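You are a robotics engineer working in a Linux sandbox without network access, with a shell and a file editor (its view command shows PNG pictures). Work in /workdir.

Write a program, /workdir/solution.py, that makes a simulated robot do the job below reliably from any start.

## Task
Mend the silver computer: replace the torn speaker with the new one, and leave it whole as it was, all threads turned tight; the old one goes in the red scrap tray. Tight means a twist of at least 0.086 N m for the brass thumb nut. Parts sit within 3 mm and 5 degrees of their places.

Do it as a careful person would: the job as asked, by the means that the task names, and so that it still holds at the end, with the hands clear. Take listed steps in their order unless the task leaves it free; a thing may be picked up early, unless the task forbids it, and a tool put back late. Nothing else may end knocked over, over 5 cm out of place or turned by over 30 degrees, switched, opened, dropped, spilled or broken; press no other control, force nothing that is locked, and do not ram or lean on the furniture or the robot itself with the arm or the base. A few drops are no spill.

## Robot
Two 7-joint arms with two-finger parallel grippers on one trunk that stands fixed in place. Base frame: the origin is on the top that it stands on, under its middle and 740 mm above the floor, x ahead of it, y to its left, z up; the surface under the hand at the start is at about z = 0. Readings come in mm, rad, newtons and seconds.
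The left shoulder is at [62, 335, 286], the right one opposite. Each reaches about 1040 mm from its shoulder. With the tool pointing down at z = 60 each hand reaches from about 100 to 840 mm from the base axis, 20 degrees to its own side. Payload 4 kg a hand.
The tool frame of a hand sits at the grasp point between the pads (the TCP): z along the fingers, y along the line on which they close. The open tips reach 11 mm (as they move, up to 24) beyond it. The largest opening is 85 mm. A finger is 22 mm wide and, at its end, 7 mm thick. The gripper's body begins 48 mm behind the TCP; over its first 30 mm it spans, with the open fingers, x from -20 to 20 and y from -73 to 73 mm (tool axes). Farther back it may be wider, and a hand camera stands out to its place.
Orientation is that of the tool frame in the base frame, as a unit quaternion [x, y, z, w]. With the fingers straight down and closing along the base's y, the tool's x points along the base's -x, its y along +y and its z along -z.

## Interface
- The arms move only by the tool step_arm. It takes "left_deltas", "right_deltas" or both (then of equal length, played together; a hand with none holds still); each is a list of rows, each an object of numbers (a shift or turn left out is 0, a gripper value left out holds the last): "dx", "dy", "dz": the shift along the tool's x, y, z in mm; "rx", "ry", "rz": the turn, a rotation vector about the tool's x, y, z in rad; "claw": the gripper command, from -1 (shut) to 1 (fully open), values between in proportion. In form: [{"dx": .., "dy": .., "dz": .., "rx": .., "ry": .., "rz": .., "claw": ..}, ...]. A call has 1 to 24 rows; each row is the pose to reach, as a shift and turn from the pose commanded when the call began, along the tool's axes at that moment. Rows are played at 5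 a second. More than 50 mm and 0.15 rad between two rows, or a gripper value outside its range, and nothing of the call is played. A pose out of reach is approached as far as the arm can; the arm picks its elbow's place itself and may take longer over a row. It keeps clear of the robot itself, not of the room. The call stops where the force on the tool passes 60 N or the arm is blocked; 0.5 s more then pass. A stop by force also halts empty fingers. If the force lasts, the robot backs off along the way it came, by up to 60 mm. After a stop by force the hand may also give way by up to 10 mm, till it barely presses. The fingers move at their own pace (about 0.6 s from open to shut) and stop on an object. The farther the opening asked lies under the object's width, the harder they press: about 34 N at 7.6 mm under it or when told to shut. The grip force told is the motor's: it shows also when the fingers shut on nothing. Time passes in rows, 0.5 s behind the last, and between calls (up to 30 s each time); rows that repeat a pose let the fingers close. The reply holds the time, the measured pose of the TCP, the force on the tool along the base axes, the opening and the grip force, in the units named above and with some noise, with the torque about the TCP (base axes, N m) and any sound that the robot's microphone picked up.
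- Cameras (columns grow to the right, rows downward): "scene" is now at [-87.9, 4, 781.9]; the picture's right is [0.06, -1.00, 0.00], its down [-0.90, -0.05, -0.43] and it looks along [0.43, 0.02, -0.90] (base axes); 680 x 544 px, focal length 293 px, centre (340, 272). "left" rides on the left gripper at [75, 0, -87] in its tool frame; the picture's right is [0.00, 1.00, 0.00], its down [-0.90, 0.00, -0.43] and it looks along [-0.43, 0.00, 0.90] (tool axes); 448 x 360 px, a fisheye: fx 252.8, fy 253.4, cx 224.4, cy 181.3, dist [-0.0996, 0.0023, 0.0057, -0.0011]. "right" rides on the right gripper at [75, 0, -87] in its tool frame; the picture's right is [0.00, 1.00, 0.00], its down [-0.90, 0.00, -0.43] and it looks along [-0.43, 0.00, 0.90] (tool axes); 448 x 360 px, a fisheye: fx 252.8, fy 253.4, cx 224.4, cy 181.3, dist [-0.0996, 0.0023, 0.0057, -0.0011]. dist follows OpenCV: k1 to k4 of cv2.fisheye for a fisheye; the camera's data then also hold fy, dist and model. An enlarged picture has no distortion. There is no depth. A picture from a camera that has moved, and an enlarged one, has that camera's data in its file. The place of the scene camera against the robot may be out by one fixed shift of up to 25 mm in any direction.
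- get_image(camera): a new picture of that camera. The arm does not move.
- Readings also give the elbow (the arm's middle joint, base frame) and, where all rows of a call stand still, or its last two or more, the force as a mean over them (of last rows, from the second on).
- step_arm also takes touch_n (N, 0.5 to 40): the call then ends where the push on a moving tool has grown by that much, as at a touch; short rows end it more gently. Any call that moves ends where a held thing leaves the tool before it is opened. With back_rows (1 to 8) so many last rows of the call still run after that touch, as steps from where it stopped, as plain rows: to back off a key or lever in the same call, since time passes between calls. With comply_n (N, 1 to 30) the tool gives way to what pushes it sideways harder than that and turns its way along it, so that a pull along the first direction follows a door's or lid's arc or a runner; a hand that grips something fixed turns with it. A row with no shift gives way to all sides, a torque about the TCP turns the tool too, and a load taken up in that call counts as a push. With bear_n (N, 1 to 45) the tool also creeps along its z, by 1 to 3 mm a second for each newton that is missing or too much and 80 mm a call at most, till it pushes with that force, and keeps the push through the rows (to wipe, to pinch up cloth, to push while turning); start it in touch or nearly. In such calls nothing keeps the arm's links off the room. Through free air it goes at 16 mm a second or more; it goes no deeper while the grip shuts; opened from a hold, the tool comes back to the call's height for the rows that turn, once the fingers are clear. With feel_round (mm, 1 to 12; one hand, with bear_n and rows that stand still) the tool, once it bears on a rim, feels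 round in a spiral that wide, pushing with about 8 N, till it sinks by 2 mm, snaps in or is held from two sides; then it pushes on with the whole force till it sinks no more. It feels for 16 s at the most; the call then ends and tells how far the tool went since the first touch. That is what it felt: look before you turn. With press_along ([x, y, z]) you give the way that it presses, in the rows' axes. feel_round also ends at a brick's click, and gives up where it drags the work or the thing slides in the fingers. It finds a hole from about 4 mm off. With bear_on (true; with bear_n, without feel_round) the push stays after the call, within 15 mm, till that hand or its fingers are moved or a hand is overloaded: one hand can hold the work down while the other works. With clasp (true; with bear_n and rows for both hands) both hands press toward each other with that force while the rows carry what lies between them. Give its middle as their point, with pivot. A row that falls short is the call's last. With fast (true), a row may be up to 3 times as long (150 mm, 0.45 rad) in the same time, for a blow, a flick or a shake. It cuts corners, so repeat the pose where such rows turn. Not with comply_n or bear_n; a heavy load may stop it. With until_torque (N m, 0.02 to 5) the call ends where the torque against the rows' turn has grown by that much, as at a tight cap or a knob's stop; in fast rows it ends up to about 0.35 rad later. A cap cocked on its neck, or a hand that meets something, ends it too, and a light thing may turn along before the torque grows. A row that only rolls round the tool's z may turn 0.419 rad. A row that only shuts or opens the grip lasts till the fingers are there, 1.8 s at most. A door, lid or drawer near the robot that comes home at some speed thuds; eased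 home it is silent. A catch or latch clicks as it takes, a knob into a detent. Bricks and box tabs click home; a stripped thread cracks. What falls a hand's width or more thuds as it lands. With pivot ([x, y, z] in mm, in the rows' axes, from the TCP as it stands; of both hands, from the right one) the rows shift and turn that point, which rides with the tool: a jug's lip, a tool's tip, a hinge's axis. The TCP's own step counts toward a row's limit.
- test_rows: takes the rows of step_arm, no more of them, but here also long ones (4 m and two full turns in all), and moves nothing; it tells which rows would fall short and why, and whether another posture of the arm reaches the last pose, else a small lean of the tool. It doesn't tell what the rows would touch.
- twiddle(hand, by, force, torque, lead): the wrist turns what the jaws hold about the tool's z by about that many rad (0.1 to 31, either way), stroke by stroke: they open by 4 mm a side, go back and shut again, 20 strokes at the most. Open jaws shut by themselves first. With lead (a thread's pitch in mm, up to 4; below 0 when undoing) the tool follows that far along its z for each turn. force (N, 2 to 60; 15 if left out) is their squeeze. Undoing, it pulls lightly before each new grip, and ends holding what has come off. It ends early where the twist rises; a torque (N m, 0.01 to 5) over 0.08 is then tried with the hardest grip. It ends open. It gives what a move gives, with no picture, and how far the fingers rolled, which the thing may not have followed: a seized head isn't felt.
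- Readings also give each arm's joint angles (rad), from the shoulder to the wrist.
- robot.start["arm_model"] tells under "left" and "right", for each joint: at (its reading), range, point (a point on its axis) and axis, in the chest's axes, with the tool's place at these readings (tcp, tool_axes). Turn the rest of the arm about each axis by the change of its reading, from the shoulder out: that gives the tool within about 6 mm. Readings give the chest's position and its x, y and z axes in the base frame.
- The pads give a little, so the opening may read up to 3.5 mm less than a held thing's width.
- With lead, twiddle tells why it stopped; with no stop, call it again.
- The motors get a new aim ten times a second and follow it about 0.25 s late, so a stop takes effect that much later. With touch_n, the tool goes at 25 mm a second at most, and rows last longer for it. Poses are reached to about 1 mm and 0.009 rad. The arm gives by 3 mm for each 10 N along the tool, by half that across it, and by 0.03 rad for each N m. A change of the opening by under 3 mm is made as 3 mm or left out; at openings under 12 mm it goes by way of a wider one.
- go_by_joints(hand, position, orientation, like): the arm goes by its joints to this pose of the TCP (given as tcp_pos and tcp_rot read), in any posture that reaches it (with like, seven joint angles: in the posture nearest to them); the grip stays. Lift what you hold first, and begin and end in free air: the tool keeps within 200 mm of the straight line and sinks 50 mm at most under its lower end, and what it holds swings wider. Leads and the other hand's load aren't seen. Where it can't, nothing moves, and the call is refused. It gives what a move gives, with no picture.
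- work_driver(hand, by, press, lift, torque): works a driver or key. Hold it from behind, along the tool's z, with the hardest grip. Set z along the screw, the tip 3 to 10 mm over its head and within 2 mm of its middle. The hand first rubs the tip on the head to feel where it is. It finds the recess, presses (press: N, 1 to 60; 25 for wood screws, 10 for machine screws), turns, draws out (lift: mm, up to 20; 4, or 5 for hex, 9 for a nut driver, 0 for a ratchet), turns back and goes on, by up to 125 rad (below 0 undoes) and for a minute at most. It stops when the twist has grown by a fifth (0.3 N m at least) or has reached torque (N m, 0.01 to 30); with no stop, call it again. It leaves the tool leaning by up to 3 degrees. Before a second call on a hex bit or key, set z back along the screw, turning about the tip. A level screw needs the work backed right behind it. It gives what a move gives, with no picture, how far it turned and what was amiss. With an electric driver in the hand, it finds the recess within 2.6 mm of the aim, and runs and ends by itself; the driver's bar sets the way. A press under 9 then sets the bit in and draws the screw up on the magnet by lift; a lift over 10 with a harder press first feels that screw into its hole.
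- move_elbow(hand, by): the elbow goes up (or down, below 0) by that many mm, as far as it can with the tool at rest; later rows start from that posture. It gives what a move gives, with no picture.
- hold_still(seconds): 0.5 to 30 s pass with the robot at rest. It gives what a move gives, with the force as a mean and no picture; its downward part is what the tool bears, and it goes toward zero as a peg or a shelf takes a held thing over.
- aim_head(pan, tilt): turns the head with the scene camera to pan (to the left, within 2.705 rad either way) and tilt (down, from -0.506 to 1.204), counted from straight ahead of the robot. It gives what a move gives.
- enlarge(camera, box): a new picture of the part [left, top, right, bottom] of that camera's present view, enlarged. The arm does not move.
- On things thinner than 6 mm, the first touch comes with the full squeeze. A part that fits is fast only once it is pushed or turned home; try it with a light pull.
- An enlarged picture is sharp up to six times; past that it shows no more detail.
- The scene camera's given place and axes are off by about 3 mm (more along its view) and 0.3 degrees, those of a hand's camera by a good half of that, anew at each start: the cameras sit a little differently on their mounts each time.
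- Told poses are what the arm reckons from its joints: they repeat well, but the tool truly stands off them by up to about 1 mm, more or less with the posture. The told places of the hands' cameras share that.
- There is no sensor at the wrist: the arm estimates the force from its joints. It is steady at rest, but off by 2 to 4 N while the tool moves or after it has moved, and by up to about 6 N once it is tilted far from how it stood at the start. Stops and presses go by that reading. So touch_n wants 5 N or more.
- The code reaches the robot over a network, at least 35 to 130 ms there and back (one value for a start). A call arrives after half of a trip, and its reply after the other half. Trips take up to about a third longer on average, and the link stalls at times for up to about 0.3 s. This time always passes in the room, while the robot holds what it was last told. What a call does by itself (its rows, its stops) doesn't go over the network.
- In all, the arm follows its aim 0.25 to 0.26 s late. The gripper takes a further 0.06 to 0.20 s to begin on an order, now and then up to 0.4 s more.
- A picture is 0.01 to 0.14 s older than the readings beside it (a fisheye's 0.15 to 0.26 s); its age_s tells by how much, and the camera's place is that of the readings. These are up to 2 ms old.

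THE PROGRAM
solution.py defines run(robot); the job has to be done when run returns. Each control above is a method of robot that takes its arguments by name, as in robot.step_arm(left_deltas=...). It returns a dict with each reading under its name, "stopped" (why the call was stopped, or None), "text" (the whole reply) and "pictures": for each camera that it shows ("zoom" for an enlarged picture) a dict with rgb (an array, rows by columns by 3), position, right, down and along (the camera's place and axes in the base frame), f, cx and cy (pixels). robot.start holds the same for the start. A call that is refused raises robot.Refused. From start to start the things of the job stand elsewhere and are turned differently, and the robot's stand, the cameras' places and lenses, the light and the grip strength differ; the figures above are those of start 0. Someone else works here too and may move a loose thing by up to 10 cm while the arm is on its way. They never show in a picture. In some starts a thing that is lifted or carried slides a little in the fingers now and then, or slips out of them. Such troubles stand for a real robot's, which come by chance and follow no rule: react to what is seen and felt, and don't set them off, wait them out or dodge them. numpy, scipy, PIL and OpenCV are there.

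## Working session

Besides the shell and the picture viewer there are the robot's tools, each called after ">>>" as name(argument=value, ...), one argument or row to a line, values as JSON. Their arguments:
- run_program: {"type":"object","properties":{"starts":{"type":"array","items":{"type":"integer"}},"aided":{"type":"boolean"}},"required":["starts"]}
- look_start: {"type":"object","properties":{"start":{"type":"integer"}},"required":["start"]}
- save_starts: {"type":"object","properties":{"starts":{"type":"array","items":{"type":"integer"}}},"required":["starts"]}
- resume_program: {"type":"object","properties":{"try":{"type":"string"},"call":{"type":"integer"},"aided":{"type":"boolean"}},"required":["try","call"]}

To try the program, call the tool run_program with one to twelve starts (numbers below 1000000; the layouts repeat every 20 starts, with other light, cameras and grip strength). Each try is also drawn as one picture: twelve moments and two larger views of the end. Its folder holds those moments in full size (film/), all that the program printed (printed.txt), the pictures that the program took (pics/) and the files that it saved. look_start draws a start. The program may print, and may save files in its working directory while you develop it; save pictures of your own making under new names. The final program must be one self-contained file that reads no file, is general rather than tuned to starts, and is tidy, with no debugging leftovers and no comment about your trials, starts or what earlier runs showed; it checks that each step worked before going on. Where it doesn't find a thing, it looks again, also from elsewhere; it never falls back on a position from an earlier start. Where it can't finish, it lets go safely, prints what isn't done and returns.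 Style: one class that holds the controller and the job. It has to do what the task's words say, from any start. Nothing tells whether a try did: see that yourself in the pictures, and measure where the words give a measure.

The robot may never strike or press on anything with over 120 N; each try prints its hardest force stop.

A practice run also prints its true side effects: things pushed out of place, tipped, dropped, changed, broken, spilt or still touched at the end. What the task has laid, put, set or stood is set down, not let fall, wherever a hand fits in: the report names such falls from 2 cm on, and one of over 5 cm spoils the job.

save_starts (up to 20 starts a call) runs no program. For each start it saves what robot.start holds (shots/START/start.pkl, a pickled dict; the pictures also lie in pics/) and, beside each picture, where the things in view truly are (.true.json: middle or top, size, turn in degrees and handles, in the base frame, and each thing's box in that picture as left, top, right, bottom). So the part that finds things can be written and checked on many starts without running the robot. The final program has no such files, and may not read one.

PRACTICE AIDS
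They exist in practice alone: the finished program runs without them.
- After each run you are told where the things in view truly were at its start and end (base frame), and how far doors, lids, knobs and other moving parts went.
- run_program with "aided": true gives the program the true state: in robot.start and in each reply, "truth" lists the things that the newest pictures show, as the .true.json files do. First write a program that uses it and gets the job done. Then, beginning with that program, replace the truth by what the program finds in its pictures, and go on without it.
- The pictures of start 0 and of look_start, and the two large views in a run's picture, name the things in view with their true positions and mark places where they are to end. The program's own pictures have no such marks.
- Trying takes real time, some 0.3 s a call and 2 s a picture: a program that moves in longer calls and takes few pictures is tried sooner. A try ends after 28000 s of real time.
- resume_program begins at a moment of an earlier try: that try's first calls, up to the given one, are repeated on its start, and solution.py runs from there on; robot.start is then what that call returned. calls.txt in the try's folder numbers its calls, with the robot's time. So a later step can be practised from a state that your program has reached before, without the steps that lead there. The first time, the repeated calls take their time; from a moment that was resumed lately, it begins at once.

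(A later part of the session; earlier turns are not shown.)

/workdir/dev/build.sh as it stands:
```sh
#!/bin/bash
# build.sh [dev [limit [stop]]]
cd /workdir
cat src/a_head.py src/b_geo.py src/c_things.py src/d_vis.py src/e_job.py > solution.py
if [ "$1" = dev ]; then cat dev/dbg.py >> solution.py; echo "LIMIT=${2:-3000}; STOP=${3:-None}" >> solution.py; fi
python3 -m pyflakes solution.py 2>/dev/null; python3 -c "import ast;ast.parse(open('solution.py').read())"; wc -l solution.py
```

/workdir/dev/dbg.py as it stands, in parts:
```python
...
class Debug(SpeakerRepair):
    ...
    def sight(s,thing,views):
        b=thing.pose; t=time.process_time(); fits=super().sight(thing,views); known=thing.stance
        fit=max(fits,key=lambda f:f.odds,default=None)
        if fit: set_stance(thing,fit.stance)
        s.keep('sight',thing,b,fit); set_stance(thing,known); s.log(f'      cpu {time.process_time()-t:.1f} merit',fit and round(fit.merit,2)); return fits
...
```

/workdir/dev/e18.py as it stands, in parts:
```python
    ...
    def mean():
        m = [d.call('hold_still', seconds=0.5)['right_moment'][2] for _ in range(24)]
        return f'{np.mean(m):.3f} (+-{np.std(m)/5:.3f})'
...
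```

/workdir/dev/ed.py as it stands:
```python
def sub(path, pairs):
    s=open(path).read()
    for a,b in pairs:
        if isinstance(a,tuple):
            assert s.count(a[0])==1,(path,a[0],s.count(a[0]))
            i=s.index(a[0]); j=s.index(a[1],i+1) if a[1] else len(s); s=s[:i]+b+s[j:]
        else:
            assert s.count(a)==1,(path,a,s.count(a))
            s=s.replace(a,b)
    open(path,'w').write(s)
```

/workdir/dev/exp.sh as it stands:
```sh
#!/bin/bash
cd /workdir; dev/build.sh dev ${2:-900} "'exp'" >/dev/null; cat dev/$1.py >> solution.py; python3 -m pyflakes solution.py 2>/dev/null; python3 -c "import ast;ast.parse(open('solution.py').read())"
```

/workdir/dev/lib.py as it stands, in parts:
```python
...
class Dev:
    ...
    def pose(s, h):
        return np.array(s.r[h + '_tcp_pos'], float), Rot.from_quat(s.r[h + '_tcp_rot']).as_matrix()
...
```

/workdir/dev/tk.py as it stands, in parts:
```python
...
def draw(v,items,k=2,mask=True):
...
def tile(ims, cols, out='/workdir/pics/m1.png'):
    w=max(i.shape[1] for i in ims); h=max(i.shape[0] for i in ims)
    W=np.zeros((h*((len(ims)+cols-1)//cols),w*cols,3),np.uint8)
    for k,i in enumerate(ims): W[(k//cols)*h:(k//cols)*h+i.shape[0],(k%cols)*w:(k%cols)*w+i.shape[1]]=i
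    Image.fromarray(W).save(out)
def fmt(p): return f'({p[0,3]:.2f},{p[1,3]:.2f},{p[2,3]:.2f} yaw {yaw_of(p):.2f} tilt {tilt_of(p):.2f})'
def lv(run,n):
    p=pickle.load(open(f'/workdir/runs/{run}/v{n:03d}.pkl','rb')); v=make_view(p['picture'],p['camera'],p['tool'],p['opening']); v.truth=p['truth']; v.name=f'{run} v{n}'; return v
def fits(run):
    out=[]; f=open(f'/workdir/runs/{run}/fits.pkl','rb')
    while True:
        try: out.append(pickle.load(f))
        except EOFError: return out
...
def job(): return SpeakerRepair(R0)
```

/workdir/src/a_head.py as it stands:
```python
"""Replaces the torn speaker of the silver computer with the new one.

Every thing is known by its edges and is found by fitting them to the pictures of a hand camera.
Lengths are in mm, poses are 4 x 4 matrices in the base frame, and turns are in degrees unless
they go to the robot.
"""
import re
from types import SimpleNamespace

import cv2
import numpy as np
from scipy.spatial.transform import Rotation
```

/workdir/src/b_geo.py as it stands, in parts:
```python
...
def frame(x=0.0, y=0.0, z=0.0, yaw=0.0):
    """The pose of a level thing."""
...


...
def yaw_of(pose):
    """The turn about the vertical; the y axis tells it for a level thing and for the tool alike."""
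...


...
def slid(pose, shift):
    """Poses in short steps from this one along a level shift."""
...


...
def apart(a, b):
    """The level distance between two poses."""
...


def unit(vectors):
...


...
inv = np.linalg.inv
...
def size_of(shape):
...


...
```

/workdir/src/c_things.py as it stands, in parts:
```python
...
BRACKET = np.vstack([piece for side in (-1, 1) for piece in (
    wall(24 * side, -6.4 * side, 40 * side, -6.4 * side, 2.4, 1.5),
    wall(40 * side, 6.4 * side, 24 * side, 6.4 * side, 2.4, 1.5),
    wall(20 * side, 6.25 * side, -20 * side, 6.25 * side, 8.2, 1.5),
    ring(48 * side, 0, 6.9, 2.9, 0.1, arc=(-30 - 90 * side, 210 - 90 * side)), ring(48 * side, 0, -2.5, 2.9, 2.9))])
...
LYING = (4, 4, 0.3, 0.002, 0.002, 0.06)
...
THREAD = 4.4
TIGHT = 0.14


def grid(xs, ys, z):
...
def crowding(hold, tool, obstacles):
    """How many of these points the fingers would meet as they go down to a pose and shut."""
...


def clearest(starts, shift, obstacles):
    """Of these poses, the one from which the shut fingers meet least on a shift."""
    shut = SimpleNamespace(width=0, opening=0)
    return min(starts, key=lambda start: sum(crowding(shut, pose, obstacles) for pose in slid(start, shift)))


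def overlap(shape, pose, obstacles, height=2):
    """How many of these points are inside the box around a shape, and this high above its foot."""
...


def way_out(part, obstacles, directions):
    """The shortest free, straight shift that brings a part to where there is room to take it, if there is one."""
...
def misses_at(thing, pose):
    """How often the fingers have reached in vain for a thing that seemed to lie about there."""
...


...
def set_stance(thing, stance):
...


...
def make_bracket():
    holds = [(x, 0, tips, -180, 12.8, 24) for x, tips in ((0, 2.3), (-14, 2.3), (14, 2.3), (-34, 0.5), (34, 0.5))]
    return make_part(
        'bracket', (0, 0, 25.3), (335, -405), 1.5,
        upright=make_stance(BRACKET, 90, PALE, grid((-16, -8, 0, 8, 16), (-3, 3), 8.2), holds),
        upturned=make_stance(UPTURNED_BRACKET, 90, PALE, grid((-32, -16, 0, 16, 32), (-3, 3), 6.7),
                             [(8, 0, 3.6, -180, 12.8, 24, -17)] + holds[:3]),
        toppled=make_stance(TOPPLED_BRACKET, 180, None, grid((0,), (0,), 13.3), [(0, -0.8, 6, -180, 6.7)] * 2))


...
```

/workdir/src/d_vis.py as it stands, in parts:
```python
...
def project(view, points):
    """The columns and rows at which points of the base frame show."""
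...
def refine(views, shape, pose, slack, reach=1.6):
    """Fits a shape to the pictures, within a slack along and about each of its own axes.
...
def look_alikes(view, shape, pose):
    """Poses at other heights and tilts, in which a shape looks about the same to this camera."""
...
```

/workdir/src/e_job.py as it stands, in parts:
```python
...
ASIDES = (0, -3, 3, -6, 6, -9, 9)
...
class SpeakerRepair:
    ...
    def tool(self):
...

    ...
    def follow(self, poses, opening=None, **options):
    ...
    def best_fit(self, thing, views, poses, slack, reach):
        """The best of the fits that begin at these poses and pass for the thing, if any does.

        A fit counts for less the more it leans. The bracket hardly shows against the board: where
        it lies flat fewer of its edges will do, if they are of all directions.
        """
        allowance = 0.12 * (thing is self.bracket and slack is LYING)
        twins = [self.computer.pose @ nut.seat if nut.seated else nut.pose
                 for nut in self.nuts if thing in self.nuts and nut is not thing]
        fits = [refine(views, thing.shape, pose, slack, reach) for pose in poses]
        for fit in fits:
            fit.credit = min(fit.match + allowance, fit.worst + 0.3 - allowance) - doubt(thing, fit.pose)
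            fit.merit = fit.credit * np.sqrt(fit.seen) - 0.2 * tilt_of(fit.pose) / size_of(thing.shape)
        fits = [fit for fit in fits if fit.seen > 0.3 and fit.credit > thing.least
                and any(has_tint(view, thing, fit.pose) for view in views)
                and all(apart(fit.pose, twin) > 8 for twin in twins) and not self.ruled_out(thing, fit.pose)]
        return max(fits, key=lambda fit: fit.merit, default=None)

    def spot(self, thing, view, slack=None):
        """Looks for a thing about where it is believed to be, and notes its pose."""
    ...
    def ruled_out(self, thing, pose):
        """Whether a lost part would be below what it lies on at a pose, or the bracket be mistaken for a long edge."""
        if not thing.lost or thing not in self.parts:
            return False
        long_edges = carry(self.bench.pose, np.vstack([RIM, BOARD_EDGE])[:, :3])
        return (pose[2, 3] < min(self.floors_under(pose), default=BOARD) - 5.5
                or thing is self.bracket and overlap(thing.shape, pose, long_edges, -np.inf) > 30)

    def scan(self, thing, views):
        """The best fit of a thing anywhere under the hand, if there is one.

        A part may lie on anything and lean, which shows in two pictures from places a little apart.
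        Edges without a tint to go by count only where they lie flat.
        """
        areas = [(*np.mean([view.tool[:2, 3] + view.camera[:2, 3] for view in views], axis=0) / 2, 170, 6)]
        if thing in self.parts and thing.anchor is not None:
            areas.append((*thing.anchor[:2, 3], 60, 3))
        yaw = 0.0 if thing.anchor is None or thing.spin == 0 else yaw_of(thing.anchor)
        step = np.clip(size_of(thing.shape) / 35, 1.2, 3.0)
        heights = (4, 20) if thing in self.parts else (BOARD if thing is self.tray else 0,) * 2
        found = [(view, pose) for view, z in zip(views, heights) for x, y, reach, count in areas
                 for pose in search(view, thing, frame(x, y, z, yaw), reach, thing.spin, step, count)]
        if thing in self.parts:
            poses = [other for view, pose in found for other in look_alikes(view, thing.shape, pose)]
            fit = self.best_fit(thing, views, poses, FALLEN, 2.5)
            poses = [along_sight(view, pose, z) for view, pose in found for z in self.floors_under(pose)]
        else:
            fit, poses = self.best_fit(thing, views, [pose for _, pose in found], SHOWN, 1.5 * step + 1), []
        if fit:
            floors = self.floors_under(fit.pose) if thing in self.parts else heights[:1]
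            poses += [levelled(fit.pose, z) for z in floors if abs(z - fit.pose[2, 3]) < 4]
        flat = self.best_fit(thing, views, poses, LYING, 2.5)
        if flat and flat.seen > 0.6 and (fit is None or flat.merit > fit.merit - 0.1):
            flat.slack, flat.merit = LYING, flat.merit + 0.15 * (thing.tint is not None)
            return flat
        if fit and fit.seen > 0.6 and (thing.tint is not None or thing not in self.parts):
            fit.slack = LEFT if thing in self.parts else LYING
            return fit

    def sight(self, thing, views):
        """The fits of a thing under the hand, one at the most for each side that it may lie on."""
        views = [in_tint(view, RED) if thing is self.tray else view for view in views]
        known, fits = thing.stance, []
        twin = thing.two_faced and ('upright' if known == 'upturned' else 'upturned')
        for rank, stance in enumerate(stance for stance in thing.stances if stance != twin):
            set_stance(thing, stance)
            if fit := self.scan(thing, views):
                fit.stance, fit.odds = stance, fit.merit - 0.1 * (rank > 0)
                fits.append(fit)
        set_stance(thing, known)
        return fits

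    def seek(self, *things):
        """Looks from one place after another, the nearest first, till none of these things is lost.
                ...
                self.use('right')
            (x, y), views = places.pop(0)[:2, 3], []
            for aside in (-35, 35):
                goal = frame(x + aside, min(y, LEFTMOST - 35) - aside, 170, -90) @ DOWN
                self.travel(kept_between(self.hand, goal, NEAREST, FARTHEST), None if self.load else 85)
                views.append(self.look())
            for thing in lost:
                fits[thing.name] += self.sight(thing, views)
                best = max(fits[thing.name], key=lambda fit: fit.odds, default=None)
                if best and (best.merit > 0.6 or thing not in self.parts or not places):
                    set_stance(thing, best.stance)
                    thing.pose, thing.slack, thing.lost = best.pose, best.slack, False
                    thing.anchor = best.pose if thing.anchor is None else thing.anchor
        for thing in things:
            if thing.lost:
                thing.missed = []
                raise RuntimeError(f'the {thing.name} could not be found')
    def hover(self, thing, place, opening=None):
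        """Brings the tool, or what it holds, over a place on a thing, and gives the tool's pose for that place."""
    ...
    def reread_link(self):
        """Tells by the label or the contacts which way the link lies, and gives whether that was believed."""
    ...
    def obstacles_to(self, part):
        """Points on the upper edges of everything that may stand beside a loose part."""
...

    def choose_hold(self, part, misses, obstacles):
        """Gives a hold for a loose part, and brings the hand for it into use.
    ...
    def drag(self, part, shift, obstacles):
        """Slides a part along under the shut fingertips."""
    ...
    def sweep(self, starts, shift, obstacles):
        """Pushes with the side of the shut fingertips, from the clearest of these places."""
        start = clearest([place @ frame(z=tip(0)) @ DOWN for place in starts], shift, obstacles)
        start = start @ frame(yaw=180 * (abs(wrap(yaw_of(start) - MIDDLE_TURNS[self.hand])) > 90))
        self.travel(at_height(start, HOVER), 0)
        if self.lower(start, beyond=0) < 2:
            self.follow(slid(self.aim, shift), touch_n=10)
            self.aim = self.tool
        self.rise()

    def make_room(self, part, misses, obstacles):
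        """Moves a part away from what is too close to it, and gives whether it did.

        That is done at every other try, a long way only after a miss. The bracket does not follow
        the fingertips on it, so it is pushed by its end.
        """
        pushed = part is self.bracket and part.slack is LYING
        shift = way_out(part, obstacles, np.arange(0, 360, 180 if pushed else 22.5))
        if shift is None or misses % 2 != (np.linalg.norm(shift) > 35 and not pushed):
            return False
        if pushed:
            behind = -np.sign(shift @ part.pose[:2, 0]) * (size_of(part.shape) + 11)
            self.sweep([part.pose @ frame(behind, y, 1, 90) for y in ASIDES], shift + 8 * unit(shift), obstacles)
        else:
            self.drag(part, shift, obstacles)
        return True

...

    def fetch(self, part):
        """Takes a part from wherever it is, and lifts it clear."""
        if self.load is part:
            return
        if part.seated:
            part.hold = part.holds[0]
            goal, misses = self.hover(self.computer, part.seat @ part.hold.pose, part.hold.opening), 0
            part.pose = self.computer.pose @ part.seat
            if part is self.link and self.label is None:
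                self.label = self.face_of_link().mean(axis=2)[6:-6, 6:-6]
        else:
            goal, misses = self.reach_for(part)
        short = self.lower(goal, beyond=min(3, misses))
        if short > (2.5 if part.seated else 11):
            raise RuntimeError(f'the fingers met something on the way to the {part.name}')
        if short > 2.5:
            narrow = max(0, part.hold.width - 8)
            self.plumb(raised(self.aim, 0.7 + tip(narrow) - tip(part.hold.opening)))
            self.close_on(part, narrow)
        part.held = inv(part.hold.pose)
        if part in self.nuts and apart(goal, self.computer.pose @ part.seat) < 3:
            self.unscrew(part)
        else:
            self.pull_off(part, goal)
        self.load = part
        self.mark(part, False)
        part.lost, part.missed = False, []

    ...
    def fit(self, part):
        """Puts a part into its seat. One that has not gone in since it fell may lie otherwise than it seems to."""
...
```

```bash
cd /workdir && cat > dev/t21.py <<'E'
exec(open('/workdir/dev/tk.py').read())
from multiprocessing import Pool
cv2.setNumThreads(1)
def one(a):
    run,n=a
    f=[f for f in fits(run) if f['n']==n and f['name']=='bracket' and f['kind']=='sight'][0]
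    j=job(); j.bench.pose=j.computer.pose=f['poses']['computer']; j.tray.pose=f['poses']['scrap tray']
    vs=[lv(run,n-1),lv(run,n)]; b=j.bracket
    b.anchor=frame(400,-50,30); b.lost=True; out=f'{run} {n} tool {vs[0].tool[:2,3].round()} {vs[1].tool[:2,3].round()}\n'
    set_stance(b,'toppled'); r=j.scan(b,vs); out+=f'   scan '+(f'{fmt(r.pose)} m {r.match:.2f} w {r.worst:.2f} merit {r.merit:.2f}' if r else '-')+'\n'
    for yaw in(0,180):
        r=refine(vs,b.shape,frame(377,-1,8,yaw),LYING,2.5); out+=f'   truth {fmt(r.pose)} m {r.match:.2f} w {r.worst:.2f} seen {r.seen:.2f}\n'
    return out
with Pool(2) as p: print(*p.map(one,[('040_start168',38)]+[('044_start168',n) for n in(8,10,12,14,16,18,20,22)]))
ims=[]
for run,n in(('040_start168',37),('044_start168',7),('044_start168',8),('044_start168',9),('044_start168',10),('044_start168',11)):
    v=lv(run,n); b=make_bracket(); set_stance(b,'toppled')
    r=refine([v],b.shape,frame(377,-1,8,0),LYING,2.5); im=draw(v,[(b.shape,r.pose)],4,False); c=np.clip((project(v,np.array([377,-1,14.]))*4).astype(int),[300,130],[448*4-300,360*4-130])
    ims.append(im[c[1]-130:c[1]+130,c[0]-300:c[0]+300])
tile(ims,2)
E
rm -f pics/m1.png; time python3 dev/t21.py
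```

```text
040_start168 38 tool [ 294. -105.] [ 365. -176.]
   scan (381.04,-0.34,8.05 yaw 0.25 tilt 0.03) m 0.95 w 0.78 merit 0.90
   truth (376.81,-0.32,7.99 yaw 0.15 tilt 0.03) m 0.86 w 0.56 seen 1.00
   truth (376.76,-1.94,7.99 yaw 178.36 tilt 0.00) m 0.66 w 0.50 seen 1.00
 044_start168 8 tool [364. -35.] [ 435. -105.]
   scan -
   truth (377.69,0.22,7.99 yaw 0.19 tilt 0.02) m 0.51 w 0.50 seen 1.00
   truth (379.09,-1.65,8.02 yaw 177.81 tilt 0.01) m 0.41 w 0.21 seen 1.00
 044_start168 10 tool [ 295. -105.] [ 365. -175.]
   scan -
   truth (377.06,-0.30,8.01 yaw 0.15 tilt 0.03) m 0.92 w 0.67 seen 1.00
   truth (376.94,-1.93,8.00 yaw 178.49 tilt 0.00) m 0.71 w 0.39 seen 1.00
 044_start168 12 tool [406.  95.] [476.  25.]
   scan -
   truth (376.31,-0.20,7.99 yaw -1.88 tilt 0.01) m 0.53 w 0.47 seen 1.00
   truth (376.48,-2.03,7.96 yaw -176.86 tilt 0.01) m 0.46 w 0.35 seen 1.00
 044_start168 14 tool [ 415. -125.] [ 484. -196.]
   scan -
   truth (378.70,0.51,7.95 yaw 0.42 tilt 0.03) m 0.88 w 0.50 seen 1.00
   truth (378.19,-0.93,7.96 yaw 179.75 tilt 0.02) m 0.67 w 0.56 seen 1.00
 044_start168 16 tool [246. 126.] [316.  55.]
   scan -
   truth (377.24,-2.40,8.01 yaw 0.43 tilt 0.00) m 0.51 w 0.50 seen 1.00
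   truth (377.50,-1.04,7.97 yaw 176.26 tilt 0.01) m 0.41 w 0.37 seen 1.00
 044_start168 18 tool [246. 206.] [317. 135.]
   scan -
   truth (377.89,0.12,8.09 yaw 0.60 tilt 0.00) m 0.41 w 0.26 seen 0.97
   truth (377.95,-2.06,8.05 yaw -178.49 tilt 0.00) m 0.46 w 0.39 seen 0.97
 044_start168 20 tool [ 344. -275.] [ 414. -345.]
   scan -
   truth (377.00,-1.00,8.00 yaw -0.00 tilt 0.00) m 0.00 w 0.50 seen 0.00
   truth (377.00,-1.00,8.00 yaw 180.00 tilt 0.00) m 0.00 w 0.50 seen 0.00
 044_start168 22 tool [ 524. -266.] [ 594. -336.]
   scan -
   truth (377.00,-1.00,8.00 yaw -0.00 tilt 0.00) m 0.00 w 0.50 seen 0.00
   truth (377.00,-1.00,8.00 yaw 180.00 tilt 0.00) m 0.00 w 0.50 seen 0.00

real	0m46.012s
user	1m22.266s
sys	0m0.748s
```

View /workdir/pics/m1.png

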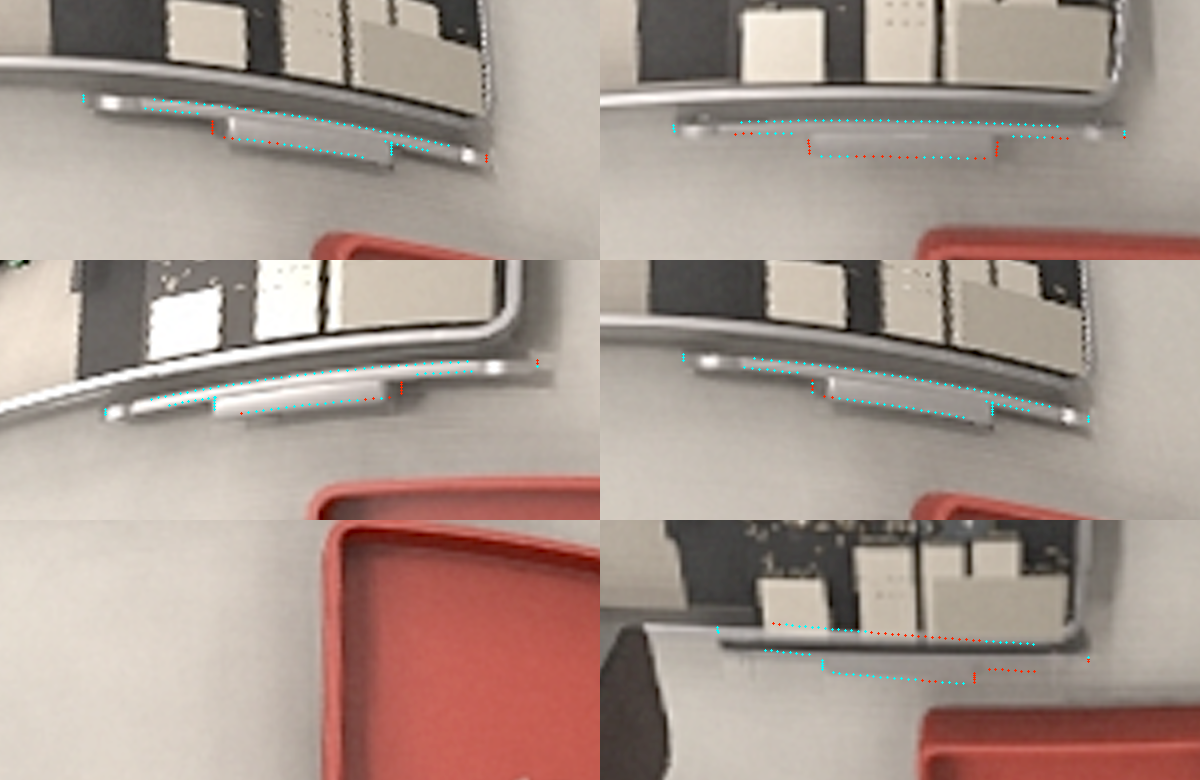

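```bash
cd /workdir && python3 - <<'E'
exec(open('dev/ed.py').read())
sub('src/e_job.py',[
("        Edges without a tint to go by count only where they lie flat.\n","        Without a tint to go by, more places are tried, but only with the part lying flat.\n"),
('''        areas = [(*np.mean([view.tool[:2, 3] + view.camera[:2, 3] for view in views], axis=0) / 2, 170, 6)]
        if thing in self.parts and thing.anchor is not None:
            areas.append((*thing.anchor[:2, 3], 60, 3))
''','''        plain = thing in self.parts and thing.tint is None
        middle = np.mean([view.tool[:2, 3] + view.camera[:2, 3] for view in views], axis=0) / 2
        areas = [(*middle, 170, 30 if plain else 6)]
        if thing in self.parts and thing.anchor is not None:
            areas.append((*thing.anchor[:2, 3], 60, 30 if plain else 3))
'''),
("poses = [other for view, pose in found for other in look_alikes(view, thing.shape, pose)]","poses = [other for view, pose in found if not plain for other in look_alikes(view, thing.shape, pose)]"),
("        if fit and fit.seen > 0.6 and (thing.tint is not None or thing not in self.parts):","        if fit and fit.seen > 0.6:"),
])
E
awk 'length>120' src/*; cat > dev/t22.py <<'E'
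exec(open('/workdir/dev/tk.py').read())
from multiprocessing import Pool
import os
cv2.setNumThreads(1)
D=[]
for run in sorted(os.listdir('runs')):
    if run[:3] not in('036','037','039','040','044') or not os.path.exists(f'runs/{run}/fits.pkl'): continue
    D+=[(run,f) for f in fits(run) if f['name']=='bracket' and f['kind']=='sight']
def one(a):
    run,f=a; n=f['n']
    j=job(); j.bench.pose=j.computer.pose=f['poses']['computer']; j.tray.pose=f['poses']['scrap tray']
    vs=[lv(run,n-1),lv(run,n)]; b=j.bracket; t=[t for v in vs for t in v.truth if t['name']=='speaker bracket' and 'centre' in t]
    b.anchor=f['before']; b.lost=True; t0=time.time()
    set_stance(b,'toppled'); r=j.scan(b,vs); top=bool(t) and 80<t[0]['tilt']<100
    err=r and t and apart(r.pose,frame(*t[0]['centre']))
    return top,bool(r),r and (err or 99)<6,f"{run} {n} tilt {t and t[0]['tilt']} err {err and round(err)} "+(f'rel {(inv(j.bench.pose)@r.pose)[:3,3].round()} m {r.match:.2f} w {r.worst:.2f} merit {r.merit:.2f}' if r else '-')+f" was {f['stance']} {f['fit'] and round(f['fit']['merit'],2)} {time.time()-t0:.0f}s"
D=[d for i,d in enumerate(D) if d[0][:3] in('044','037','039') or i%2==0]
with Pool(2) as p: R=p.map(one,D,1)
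print(len(R))
for r in R:
    if r[0] or r[1]: print('TOPPLED' if r[0] else 'other  ','ok   ' if r[2] else 'WRONG' if r[1] else 'none ',r[3])
E
time timeout 420 python3 dev/t22.py
```

```text
50
TOPPLED ok    036_start145 24 tilt 95 err 1 rel [  79. -257.    8.] m 0.68 w 0.59 merit 0.76 was upright None 2s
TOPPLED ok    036_start145 29 tilt 95 err 1 rel [  79. -257.    8.] m 0.80 w 0.68 merit 0.70 was toppled 0.85 2s
TOPPLED ok    036_start145 34 tilt 95 err 1 rel [  79. -257.    8.] m 0.63 w 0.62 merit 0.75 was upright 0.45 2s
TOPPLED ok    036_start145 38 tilt 95 err 1 rel [  79. -257.    8.] m 0.65 w 0.65 merit 0.76 was upright None 2s
TOPPLED ok    037_start145 8 tilt 95 err 2 rel [  80. -257.    8.] m 0.65 w 0.53 merit 0.67 was upright None 2s
TOPPLED ok    037_start145 10 tilt 95 err 1 rel [  79. -257.    8.] m 0.76 w 0.68 merit 0.82 was toppled 0.82 2s
TOPPLED ok    037_start145 12 tilt 95 err 2 rel [  79. -255.    8.] m 0.59 w 0.47 merit 0.65 was upright 0.48 2s
TOPPLED none  039_start145 8 tilt 95 err None - was upright 0.54 2s
TOPPLED WRONG 039_start145 11 tilt 95 err 234 rel [175. -44.   8.] m 0.73 w 0.72 merit 0.73 was upright 0.51 1s
TOPPLED none  039_start145 14 tilt 95 err None - was toppled 0.64 1s
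other   WRONG 039_start145 16 tilt 0 err 228 rel [175. -45.   8.] m 0.76 w 0.73 merit 0.64 was upright 0.86 2s
other   WRONG 040_start160 31 tilt 180 err 69 rel [ 190. -158.   12.] m 0.52 w 0.47 merit 0.57 was upturned 0.95 2s
other   WRONG 040_start160 43 tilt 180 err 55 rel [ 134. -256.   12.] m 0.58 w 0.56 merit 0.63 was upturned 1.12 2s
other   WRONG 040_start162 44 tilt 17 err 99 rel [ 181. -386.   13.] m 0.58 w 0.44 merit 0.56 was upright 0.73 2s
other   WRONG 040_start163 22 tilt 11 err 21 rel [ 179. -162.   12.] m 0.54 w 0.50 merit 0.61 was upright 0.76 2s
other   ok    040_start163 34 tilt 21 err 4 rel [ 275. -290.    8.] m 0.54 w 0.53 merit 0.61 was upright 0.77 2s
other   WRONG 040_start165 34 tilt 11 err 65 rel [ 260. -296.   -0.] m 0.48 w 0.38 merit 0.55 was upright 0.65 2s
TOPPLED WRONG 040_start168 27 tilt 95 err 211 rel [ 335. -159.    0.] m 0.55 w 0.53 merit 0.59 was upturned 0.54 2s
TOPPLED ok    040_start168 33 tilt 95 err 2 rel [ 126. -130.    8.] m 0.56 w 0.52 merit 0.67 was upturned 0.46 2s
TOPPLED ok    040_start168 38 tilt 95 err 4 rel [ 130. -131.    8.] m 0.93 w 0.72 merit 0.81 was toppled 0.85 1s
other   WRONG 040_start174 37 tilt 180 err 9 rel [ 107. -126.    8.] m 0.49 w 0.44 merit 0.60 was upturned 0.91 2s
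TOPPLED WRONG 044_start168 8 tilt 95 err 144 rel [ 270. -146.    0.] m 0.60 w 0.59 merit 0.59 was upturned 0.53 2s
TOPPLED ok    044_start168 10 tilt 95 err 4 rel [ 130. -130.    8.] m 0.93 w 0.61 merit 0.74 was upturned 0.46 2s
TOPPLED ok    044_start168 12 tilt 95 err 1 rel [ 126. -130.    8.] m 0.52 w 0.52 merit 0.59 was upright None 2s
TOPPLED ok    044_start168 14 tilt 95 err 2 rel [ 128. -129.    8.] m 0.88 w 0.50 merit 0.63 was upright 0.45 2s
TOPPLED ok    044_start168 16 tilt 95 err 1 rel [ 126. -132.    8.] m 0.51 w 0.50 merit 0.58 was upright None 2s
TOPPLED WRONG 044_start168 18 tilt 95 err 32 rel [ 135. -161.    8.] m 0.54 w 0.52 merit 0.63 was upturned 0.4 2s
TOPPLED none  044_start168 20 tilt 95 err None - was upturned 0.44 2s
TOPPLED WRONG 044_start168 22 tilt 95 err 114 rel [ 146. -244.   12.] m 0.68 w 0.44 merit 0.48 was upright None 2s
real	0m45.647s
user	1m26.993s
sys	0m2.846s
```

```bash
cd /workdir && python3 - <<'E'
exec(open('dev/ed.py').read())
sub('src/e_job.py',[
("fit.stance, fit.odds = stance, fit.merit - 0.1 * (rank > 0)","fit.stance, fit.merit = stance, fit.merit - 0.1 * (rank > 0)"),
("key=lambda fit: fit.odds, default=None)","key=lambda fit: fit.merit, default=None)"),
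])
sub('dev/dbg.py',[("key=lambda f:f.odds","key=lambda f:f.merit")])
E
cat > dev/t23.py <<'E'
exec(open('/workdir/dev/tk.py').read())
import os
for run in sorted(os.listdir('runs')):
    if run[:3] not in('035','036','037','039','040','043','044') or not os.path.exists(f'runs/{run}/fits.pkl'): continue
    for f in fits(run):
        if f['name']!='bracket' or f['kind']!='spot': continue
        v=lv(run,f['n']); t=[t for t in v.truth if t['name']=='speaker bracket' and 'centre' in t and 80<t['tilt']<100]
        if not t or apart(frame(*t[0]['centre']),v.tool)>25: continue
        t=t[0]; j=job(); j.bench.pose=j.computer.pose=f['poses']['computer']; j.tray.pose=f['poses']['scrap tray']; b=j.bracket; set_stance(b,'toppled'); out=''
        for yaw in(90,-90):
            b.pose=frame(*t['centre'][:2],t['foot_top_z'][0],t['yaw']+yaw)@frame(2,0.7); b.lost=False; b.slack=LYING
            r=refine([v],b.shape,b.pose,LYING,2); out+=f' | m {r.match:.2f} w {r.worst:.2f} s {r.seen:.2f} '
            try: r=j.spot(b,v); out+=f'OK {(r.pose[:2,3]-t["centre"][:2]).round(1)} m {r.match:.2f}'
            except RuntimeError: out+='FAIL'
        print(run,f['n'],round(yaw_of(v.tool)-t['yaw']),out)
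E
python3 dev/t23.py
```

```text
036_start145 30 269  | m 0.41 w 0.40 s 1.00 OK [ 2.  -1.8] m 0.52 | m 0.40 w 0.33 s 1.00 FAIL
040_start168 28 90  | m 0.32 w 0.32 s 1.00 OK [-3.7  6.8] m 0.53 | m 0.66 w 0.60 s 1.00 OK [1.7 1.4] m 0.66
040_start168 31 89  | m 0.46 w 0.44 s 1.00 OK [-12.9   7.2] m 0.52 | m 0.64 w 0.61 s 1.00 OK [1.8 1.4] m 0.64
043_start168 9 90  | m 0.45 w 0.22 s 1.00 OK [0.8 5.9] m 0.57 | m 0.58 w 0.55 s 1.00 OK [1.9 0.1] m 0.58
043_start168 12 -270  | m 0.51 w 0.47 s 0.76 OK [-4.5 -0.4] m 0.50 | m 0.63 w 0.53 s 0.95 OK [ 0.2 10.5] m 0.71
043_start168 18 -270  | m 0.57 w 0.53 s 0.75 OK [-0.5 -1.3] m 0.66 | m 0.69 w 0.67 s 0.97 OK [-0.4  1.2] m 0.69
044_start168 23 -270  | m 0.58 w 0.29 s 0.86 FAIL | m 0.71 w 0.47 s 0.74 OK [2. 0.] m 0.71
```

```bash
cd /workdir && python3 - <<'E'
exec(open('dev/ed.py').read())
sub('src/a_head.py',[("import re\n","import re\nfrom itertools import takewhile\n")])
sub('src/c_things.py',[
("    shut = SimpleNamespace(width=0, opening=0)\n",""),
("crowding(shut, pose","crowding(SHUT, pose"),
("TIGHT = 0.14\n","TIGHT = 0.14\nSHUT = SimpleNamespace(width=0, opening=0)\n"),
("[(0, -0.8, 6, -180, 6.7)] * 2))","[(0, -0.8, 6, -180, 6.7)]))"),
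])
sub('src/e_job.py',[
('"""Pushes with the side of the shut fingertips, from the clearest of these places."""','"""Pushes with the side of the shut fingertips, from the clearest of these places, as far as they have room."""'),
("            self.follow(slid(self.aim, shift), touch_n=10)\n","            way = takewhile(lambda pose: not crowding(SHUT, pose, obstacles), slid(self.aim, shift))\n            self.follow(list(way), touch_n=10)\n"),
(('    def make_room(self, part, misses, obstacles):','    def fetch(self, part):'),
'''    def make_room(self, part, hold, misses, obstacles):
        """Moves a part away from what is too close for a hold; it then has to be looked for anew.

        That is done at every other try, a long way only after a miss. The bracket does not follow
        the fingertips on it, so it is pushed by its end.
        """
        if not crowding(hold, part.pose @ hold.pose, obstacles):
            return
        pushed = part is self.bracket and part.slack is LYING
        shift = way_out(part, obstacles, np.arange(0, 360, 180 if pushed else 22.5))
        if shift is None or misses % 2 != (np.linalg.norm(shift) > 35 and not pushed):
            return
        if pushed:
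            behind = -np.sign(shift @ part.pose[:2, 0]) * (size_of(part.shape) + 11)
            self.sweep([part.pose @ frame(behind, y, 1, 90) for y in ASIDES], shift + 8 * unit(shift), obstacles)
        else:
            self.drag(part, shift, obstacles)
        raise RuntimeError(f'the {part.name} had to be moved clear first')

    def reach_for(self, part):
        """Brings the open fingers over a loose part, and gives the tool's goal and how often it was missed there."""
        self.tray.lost |= bool(part.missed)
        self.seek(part, self.tray)
        misses, obstacles = misses_at(part, part.pose), self.obstacles_to(part)
        part.missed.append((part.stance, part.pose))
        if part is self.bracket and part.stance == 'toppled':
            self.make_room(part, part.holds[0], misses, obstacles)
            self.sweep([part.pose @ frame(x, -15, 10.3) for x in ASIDES], 20 * part.pose[:2, 1], obstacles)
            raise RuntimeError('the bracket had to be tipped onto its feet')
        for _ in range(2):
            part.hold = self.choose_hold(part, misses, obstacles)
            goal = self.hover(part, part.hold.pose, part.hold.opening)
            if part is not self.link or part.stance in ('toppled', 'upended') or self.reread_link():
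                break
        self.make_room(part, part.hold, misses, obstacles)
        return goal, misses

'''),
])
E
awk 'length>120' src/*; dev/exp.sh e21 480
```

```text
(no output)
```

>>> resume_program(
  try="040_start168",
  call=176,
  aided=true,
)

```text
start 168: the program ran to its end; ended at 722 s after 75 calls; force stops 0; side effects: none; picture: runs/048_start168/film.png
truly, at the start (base frame, mm): new speaker middle [241.0, -181.0, 14.0], turned -11.0 degrees; speaker bracket middle [251.0, 130.0, 30.0], turned -90.0 degrees; brass thumb nut middle [203.0, 130.0, 33.0], turned -90.0 degrees; brass thumb nut middle [299.0, 130.0, 33.0], turned -90.0 degrees; green speaker guard middle [266.0, 61.0, 23.0], turned -90.0 degrees; white speaker link middle [287.0, 183.0, 30.0], turned -90.0 degrees; torn speaker middle [253.0, 115.0, 20.0], turned -90.0 degrees; red scrap tray top [436.0, -141.0, 12.0], turned -90.0 degrees; red scrap tray middle [436.0, -141.0, 18.0], turned -90.0 degrees; speaker leaflet middle [617.0, 170.0, 133.0], turned -90.0 degrees; silver computer middle [309.0, 189.0, 22.0], turned -90.0 degrees; repair work board middle [351.0, 159.0, 4.0], turned -90.0 degrees
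truly, at the end (base frame, mm): new speaker middle [241.0, -181.0, 14.0], turned -11.0 degrees; speaker bracket middle [377.0, -1.0, 15.0], turned 90.0 degrees; brass thumb nut middle [449.0, -349.0, 5.0], turned -158.0 degrees; brass thumb nut middle [450.0, -303.0, 5.0], turned -157.0 degrees; green speaker guard middle [574.0, -351.0, 6.0], turned -90.0 degrees; white speaker link middle [504.0, -303.0, 4.0], turned -90.0 degrees; torn speaker middle [253.0, 115.0, 20.0], turned -90.0 degrees; red scrap tray top [436.0, -141.0, 12.0], turned -90.0 degrees; red scrap tray middle [436.0, -141.0, 18.0], turned -90.0 degrees; purple cloth middle [375.0, 710.0, 14.0], its own corners [[257.0, 761.0, 12.0], [280.0, 652.0, 1.0], [426.0, 612.0, 1.0], [464.0, 821.0, 1.0]], 34% lying open; speaker leaflet middle [617.0, 170.0, 133.0], turned -90.0 degrees; repair work board middle [351.0, 159.0, 4.0], turned -90.0 degrees; silver computer middle [309.0, 189.0, 22.0], turned -90.0 degrees
Trouble: the bracket had to be tipped onto its feet.
Trouble: the bracket is not where it was.
budget used up
```

```bash
cd /workdir && cp old/solution_045.py solution.py; grep -v "step_\|move_\|scrap tray\|computer" runs/048_start168/log.txt | cut -c1-160 | sed 's/seen //; s/match //' | head -70
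```

```text
   0  408.8 ===== survey real 0
   4  414.4       cpu 1.0 merit 0.69
  15  434.3       cpu 0.5 merit 0.97
  15  434.3 ===== fit bracket real 27
  19  438.9 v8 sight bracket TOPPLED (377.1,0.3,7.9 y0.5 t0.0) 1.00 0.54 TRUE (377.0,-1.0,8.0 y180.0 t0.0) tilt 95 ERR 0.1 1.3 -2.6 -179.5
  19  438.9       cpu 19.1 merit 0.5
  23  462.0 v10 sight bracket TOPPLED (381.1,-0.3,8.0 y0.4 t0.0) 1.00 0.80 TRUE (377.0,-1.0,8.0 y180.0 t0.0) tilt 95 ERR 4.1 0.7 -2.5 -179.6
  23  462.0       cpu 18.7 merit 0.53
  27  485.8 v12 sight bracket TOPPLED (382.4,-63.6,8.1 y89.1 t0.0) 1.00 0.58 TRUE (377.0,-1.0,8.0 y180.0 t0.0) tilt 95 ERR 5.4 -62.6 -2.4 -90.9
  27  485.8       cpu 18.7 merit 0.5
  31  508.7 v14 sight bracket TOPPLED (376.9,5.2,8.0 y-179.5 t0.0) 1.00 0.87 TRUE (377.0,-1.0,8.0 y180.0 t0.0) tilt 95 ERR -0.1 6.2 -2.5 0.5
  31  508.7       cpu 16.9 merit 0.69
  31  508.7   SWEEP (376.8,20.2,18.3 y-179.5 t0.0) [  0. -20.]
  34  532.6   lower gap 8.8 off [0.6 0.1]
  35  534.3 !!!!! RuntimeError('the bracket had to be tipped onto its feet')
  42  549.6 v16 sight bracket TOPPLED (377.8,0.7,7.8 y0.1 t0.0) 1.00 0.57 TRUE (377.0,-1.0,8.0 y180.0 t0.0) tilt 95 ERR 0.8 1.7 -2.7 -179.9
  42  549.6       cpu 18.4 merit 0.5
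  42  549.6       cpu 0.5 merit 0.84
  46  572.5 v18 sight bracket TOPPLED (380.5,-0.3,8.0 y-0.0 t0.0) 1.00 0.76 TRUE (377.0,-1.0,8.0 y180.0 t0.0) tilt 95 ERR 3.5 0.7 -2.5 180.0
  46  572.5       cpu 19.1 merit 0.49
  50  595.4 v20 sight bracket TOPPLED (377.7,0.7,8.0 y-0.0 t0.0) 1.00 0.89 TRUE (377.0,-1.0,8.0 y180.0 t0.0) tilt 95 ERR 0.7 1.7 -2.5 180.0
  50  595.4       cpu 18.4 merit 0.54
  54  618.8 v22 sight bracket TOPPLED NOT FOUND TRUE (377.0,-1.0,8.0 y180.0 t0.0) tilt 95 ERR -0.1 6.2 -2.5 0.5
  54  618.8       cpu 17.8 merit None
  58  640.9 v24 sight bracket UPTURNED (382.4,-1.9,8.0 y0.4 t0.0) 1.00 0.50 TRUE (377.0,-1.0,8.0 y180.0 t0.0) tilt 95 ERR 5.4 -0.9 -2.5 0.4
  58  640.9       cpu 20.3 merit 0.62
  58  640.9   hold right (-3.5,-0.0,26.8 y-180.0 t0.0) 12.8 misses 0 crowd 12
  60  664.9 v25 spot bracket UPTURNED NOT FOUND TRUE (377.0,-1.0,8.0 y180.0 t0.0) tilt 95 ERR 5.4 -0.9 -2.5 0.4
  60  664.9 !!!!! RuntimeError('the bracket is not where it was')
  64  670.6 v27 sight bracket UPTURNED NOT FOUND TRUE (377.0,-1.0,8.0 y180.0 t0.0) tilt 95 ERR 5.4 -0.9 -2.5 0.4
  64  670.6       cpu 21.2 merit None
  64  670.6       cpu 0.5 merit 0.84
  68  696.4 v29 sight bracket TOPPLED (380.6,-0.4,8.0 y0.4 t0.0) 1.00 0.78 TRUE (377.0,-1.0,8.0 y180.0 t0.0) tilt 95 ERR 3.6 0.6 -2.5 -179.6
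  68  696.4       cpu 21.6 merit 0.6
  72  721.6 v31 sight bracket TOPPLED (386.3,-51.3,12.1 y89.7 t0.0) 1.00 0.57 TRUE (377.0,-1.0,8.0 y180.0 t0.0) tilt 95 ERR 9.3 -50.3 1.6 -90.3
  72  721.6       cpu 20.1 merit 0.53
```

```bash
cd /workdir && python3 - <<'E'
exec(open('dev/ed.py').read())
sub('src/e_job.py',[("overlap(thing.shape, pose, long_edges, -np.inf)","overlap(BRACKET, pose, long_edges, -np.inf)")])
E
dev/exp.sh e21 560
```

```text
(no output)
```

>>> resume_program(
  try="040_start168",
  call=176,
  aided=true,
)

```text
start 168: the program ran to its end; ended at 776 s after 75 calls; force stops 0; side effects: none; picture: runs/049_start168/film.png
truly, at the start (base frame, mm): new speaker middle [241.0, -181.0, 14.0], turned -11.0 degrees; speaker bracket middle [251.0, 130.0, 30.0], turned -90.0 degrees; brass thumb nut middle [203.0, 130.0, 33.0], turned -90.0 degrees; brass thumb nut middle [299.0, 130.0, 33.0], turned -90.0 degrees; green speaker guard middle [266.0, 61.0, 23.0], turned -90.0 degrees; white speaker link middle [287.0, 183.0, 30.0], turned -90.0 degrees; torn speaker middle [253.0, 115.0, 20.0], turned -90.0 degrees; red scrap tray top [436.0, -141.0, 12.0], turned -90.0 degrees; red scrap tray middle [436.0, -141.0, 18.0], turned -90.0 degrees; speaker leaflet middle [617.0, 170.0, 133.0], turned -90.0 degrees; silver computer middle [309.0, 189.0, 22.0], turned -90.0 degrees; repair work board middle [351.0, 159.0, 4.0], turned -90.0 degrees
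truly, at the end (base frame, mm): new speaker middle [241.0, -181.0, 14.0], turned -11.0 degrees; speaker bracket middle [455.0, -8.0, 15.0], turned 83.0 degrees; brass thumb nut middle [449.0, -349.0, 5.0], turned -158.0 degrees; brass thumb nut middle [450.0, -303.0, 5.0], turned -157.0 degrees; green speaker guard middle [574.0, -351.0, 6.0], turned -90.0 degrees; white speaker link middle [504.0, -303.0, 4.0], turned -90.0 degrees; torn speaker middle [253.0, 115.0, 20.0], turned -90.0 degrees; red scrap tray top [436.0, -141.0, 12.0], turned -90.0 degrees; red scrap tray middle [436.0, -141.0, 18.0], turned -90.0 degrees; purple cloth middle [375.0, 710.0, 14.0], its own corners [[257.0, 761.0, 12.0], [280.0, 652.0, 1.0], [426.0, 612.0, 1.0], [464.0, 821.0, 1.0]], 34% lying open
Trouble: the bracket had to be moved clear first.
budget used up
```

```bash
cd /workdir && cp old/solution_045.py solution.py; grep -v "step_\|move_\|scrap tray\|computer" runs/049_start168/log.txt | cut -c1-130 | sed 's/seen //; s/match //' | head -70
```

```text
   0  408.8 ===== survey real 0
   4  414.4       cpu 1.1 merit 0.6
  15  434.5       cpu 0.5 merit 0.97
  15  434.5 ===== fit bracket real 30
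  19  439.1 v8 sight bracket (384.5,3.1,19.6 y0.4 t20.7) 1.00 0.63 TRUE (377.0,-1.0,8.0 y180.0 t0.0) tilt 95 ERR 7.4 2.
  19  439.1       cpu 25.6 merit 0.5
  23  468.8 v10 sight bracket TOPPLED (381.0,-0.1,8.0 y0.1 t0.0) 1.00 0.66 TRUE (377.0,-1.0,8.0 y180.0 t0.0) tilt 95 ER
  23  468.8       cpu 24.4 merit 0.53
  27  498.3 v12 sight bracket TOPPLED (376.8,-0.2,8.0 y0.1 t0.0) 1.00 0.50 TRUE (377.0,-1.0,8.0 y180.0 t0.0) tilt 95 ER
  27  498.3       cpu 24.8 merit 0.47
  31  527.5 v14 sight bracket TOPPLED (376.4,0.5,8.0 y0.3 t0.0) 1.00 0.90 TRUE (377.0,-1.0,8.0 y180.0 t0.0) tilt 95 ERR
  31  527.5       cpu 23.1 merit 0.64
  31  527.5   SWEEP (310.5,0.1,9.0 y90.3 t0.0) [80.  0.]
  34  557.8   lower gap -0.2 off [-0.1 -0.2]
  36  564.0 !!!!! RuntimeError('the bracket had to be moved clear first')
  40  567.8 v16 sight bracket TOPPLED (458.8,-8.9,8.1 y-5.7 t0.0) 1.00 0.59 TRUE (455.0,-8.0,8.0 y173.0 t0.0) tilt 95 E
  40  567.8       cpu 21.7 merit 0.54
  40  567.8       cpu 0.6 merit 0.78
  44  594.2 v18 sight bracket TOPPLED (400.0,6.5,8.0 y168.6 t0.0) 1.00 0.53 TRUE (455.0,-8.0,8.0 y173.0 t0.0) tilt 95 E
  44  594.2       cpu 23.6 merit 0.5
  48  621.5 v20 sight bracket TOPPLED (460.7,-24.3,8.0 y179.7 t0.0) 1.00 0.59 TRUE (455.0,-8.0,8.0 y173.0 t0.0) tilt 95
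  48  621.5       cpu 23.8 merit 0.51
  52  650.4 v22 sight bracket TOPPLED (382.1,-69.3,8.0 y89.6 t0.0) 1.00 0.60 TRUE (455.0,-8.0,8.0 y173.0 t0.0) tilt 95 
  52  650.4       cpu 23.2 merit 0.49
  56  677.9 v24 sight bracket TOPPLED (458.3,-8.8,8.0 y-11.0 t0.0) 1.00 0.59 TRUE (455.0,-8.0,8.0 y173.0 t0.0) tilt 95 
  56  677.9       cpu 19.8 merit 0.54
  60  703.5 v26 sight bracket TOPPLED (427.6,-111.7,12.0 y91.8 t0.0) 0.63 0.72 TRUE (455.0,-8.0,8.0 y173.0 t0.0) tilt 9
  60  703.5       cpu 21.4 merit 0.52
  64  729.3 v28 sight bracket TOPPLED (382.7,-48.6,7.9 y89.9 t0.0) 0.97 0.51 TRUE (455.0,-8.0,8.0 y173.0 t0.0) tilt 95 
  64  729.3       cpu 16.7 merit 0.5
  68  751.9 v30 sight bracket TOPPLED NOT FOUND TRUE (455.0,-8.0,8.0 y173.0 t0.0) tilt 95 ERR -78.6 8.5 -2.5 -172.7
  68  751.9       cpu 19.6 merit None
  72  775.5 v32 sight bracket TOPPLED NOT FOUND TRUE (455.0,-8.0,8.0 y173.0 t0.0) tilt 95 ERR -78.6 8.5 -2.5 -172.7
  72  775.5       cpu 24.7 merit None
  72  775.5   SWEEP (393.3,-2.3,9.1 y84.3 t0.0) [59. -6.]
```

```bash
cd /workdir && dev/build.sh && awk 'length>120' solution.py; grep -n "DROP\|Debug\|truth\|open(" solution.py; diff old/solution_045.py solution.py; cp solution.py old/solution_050.py; cp -r src old/src_050
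```

```text
1439 solution.py
7a8
> from itertools import takewhile
210a212
> SHUT = SimpleNamespace(width=0, opening=0)
238,239c240
<     shut = SimpleNamespace(width=0, opening=0)
<     return min(starts, key=lambda start: sum(crowding(shut, pose, obstacles) for pose in slid(start, shift)))
---
>     return min(starts, key=lambda start: sum(crowding(SHUT, pose, obstacles) for pose in slid(start, shift)))
322c323
<         toppled=make_stance(TOPPLED_BRACKET, 180, None, grid((0,), (0,), 13.3), [(0, -0.8, 6, -180, 6.7)] * 2))
---
>         toppled=make_stance(TOPPLED_BRACKET, 180, None, grid((0,), (0,), 13.3), [(0, -0.8, 6, -180, 6.7)]))
892c893
<                 or thing is self.bracket and overlap(thing.shape, pose, long_edges, -np.inf) > 30)
---
>                 or thing is self.bracket and overlap(BRACKET, pose, long_edges, -np.inf) > 30)
898c899
<         Edges without a tint to go by count only where they lie flat.
---
>         Without a tint to go by, more places are tried, but only with the part lying flat.
900c901,903
<         areas = [(*np.mean([view.tool[:2, 3] + view.camera[:2, 3] for view in views], axis=0) / 2, 170, 6)]
---
>         plain = thing in self.parts and thing.tint is None
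>         middle = np.mean([view.tool[:2, 3] + view.camera[:2, 3] for view in views], axis=0) / 2
>         areas = [(*middle, 170, 30 if plain else 6)]
902c905
<             areas.append((*thing.anchor[:2, 3], 60, 3))
---
>             areas.append((*thing.anchor[:2, 3], 60, 30 if plain else 3))
909c912
<             poses = [other for view, pose in found for other in look_alikes(view, thing.shape, pose)]
---
>             poses = [other for view, pose in found if not plain for other in look_alikes(view, thing.shape, pose)]
921c924
<         if fit and fit.seen > 0.6 and (thing.tint is not None or thing not in self.parts):
---
>         if fit and fit.seen > 0.6:
933c936
<                 fit.stance, fit.odds = stance, fit.merit - 0.1 * (rank > 0)
---
>                 fit.stance, fit.merit = stance, fit.merit - 0.1 * (rank > 0)
960c963
<                 best = max(fits[thing.name], key=lambda fit: fit.odds, default=None)
---
>                 best = max(fits[thing.name], key=lambda fit: fit.merit, default=None)
1084c1087
<         """Pushes with the side of the shut fingertips, from the clearest of these places."""
---
>         """Pushes with the side of the shut fingertips, from the clearest of these places, as far as they have room."""
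1089c1092,1093
<             self.follow(slid(self.aim, shift), touch_n=10)
---
>             way = takewhile(lambda pose: not crowding(SHUT, pose, obstacles), slid(self.aim, shift))
>             self.follow(list(way), touch_n=10)
1093,1094c1097,1098
<     def make_room(self, part, misses, obstacles):
<         """Moves a part away from what is too close to it, and gives whether it did.
---
>     def make_room(self, part, hold, misses, obstacles):
>         """Moves a part away from what is too close for a hold; it then has to be looked for anew.
1098a1103,1104
>         if not crowding(hold, part.pose @ hold.pose, obstacles):
>             return
1102c1108
<             return False
---
>             return
1108c1114
<         return True
---
>         raise RuntimeError(f'the {part.name} had to be moved clear first')
1115a1122,1125
>         if part is self.bracket and part.stance == 'toppled':
>             self.make_room(part, part.holds[0], misses, obstacles)
>             self.sweep([part.pose @ frame(x, -15, 10.3) for x in ASIDES], 20 * part.pose[:2, 1], obstacles)
>             raise RuntimeError('the bracket had to be tipped onto its feet')
1121,1125c1131
<         if crowding(part.hold, goal, obstacles) and self.make_room(part, misses, obstacles):
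<             raise RuntimeError(f'the {part.name} had to be moved clear first')
<         if part is self.bracket and part.stance == 'toppled':
<             self.sweep([part.pose @ frame(x, -15, 10.3) for x in ASIDES], 20 * part.pose[:2, 1], obstacles)
<             raise RuntimeError('the bracket had to be tipped onto its feet')
---
>         self.make_room(part, part.hold, misses, obstacles)
```

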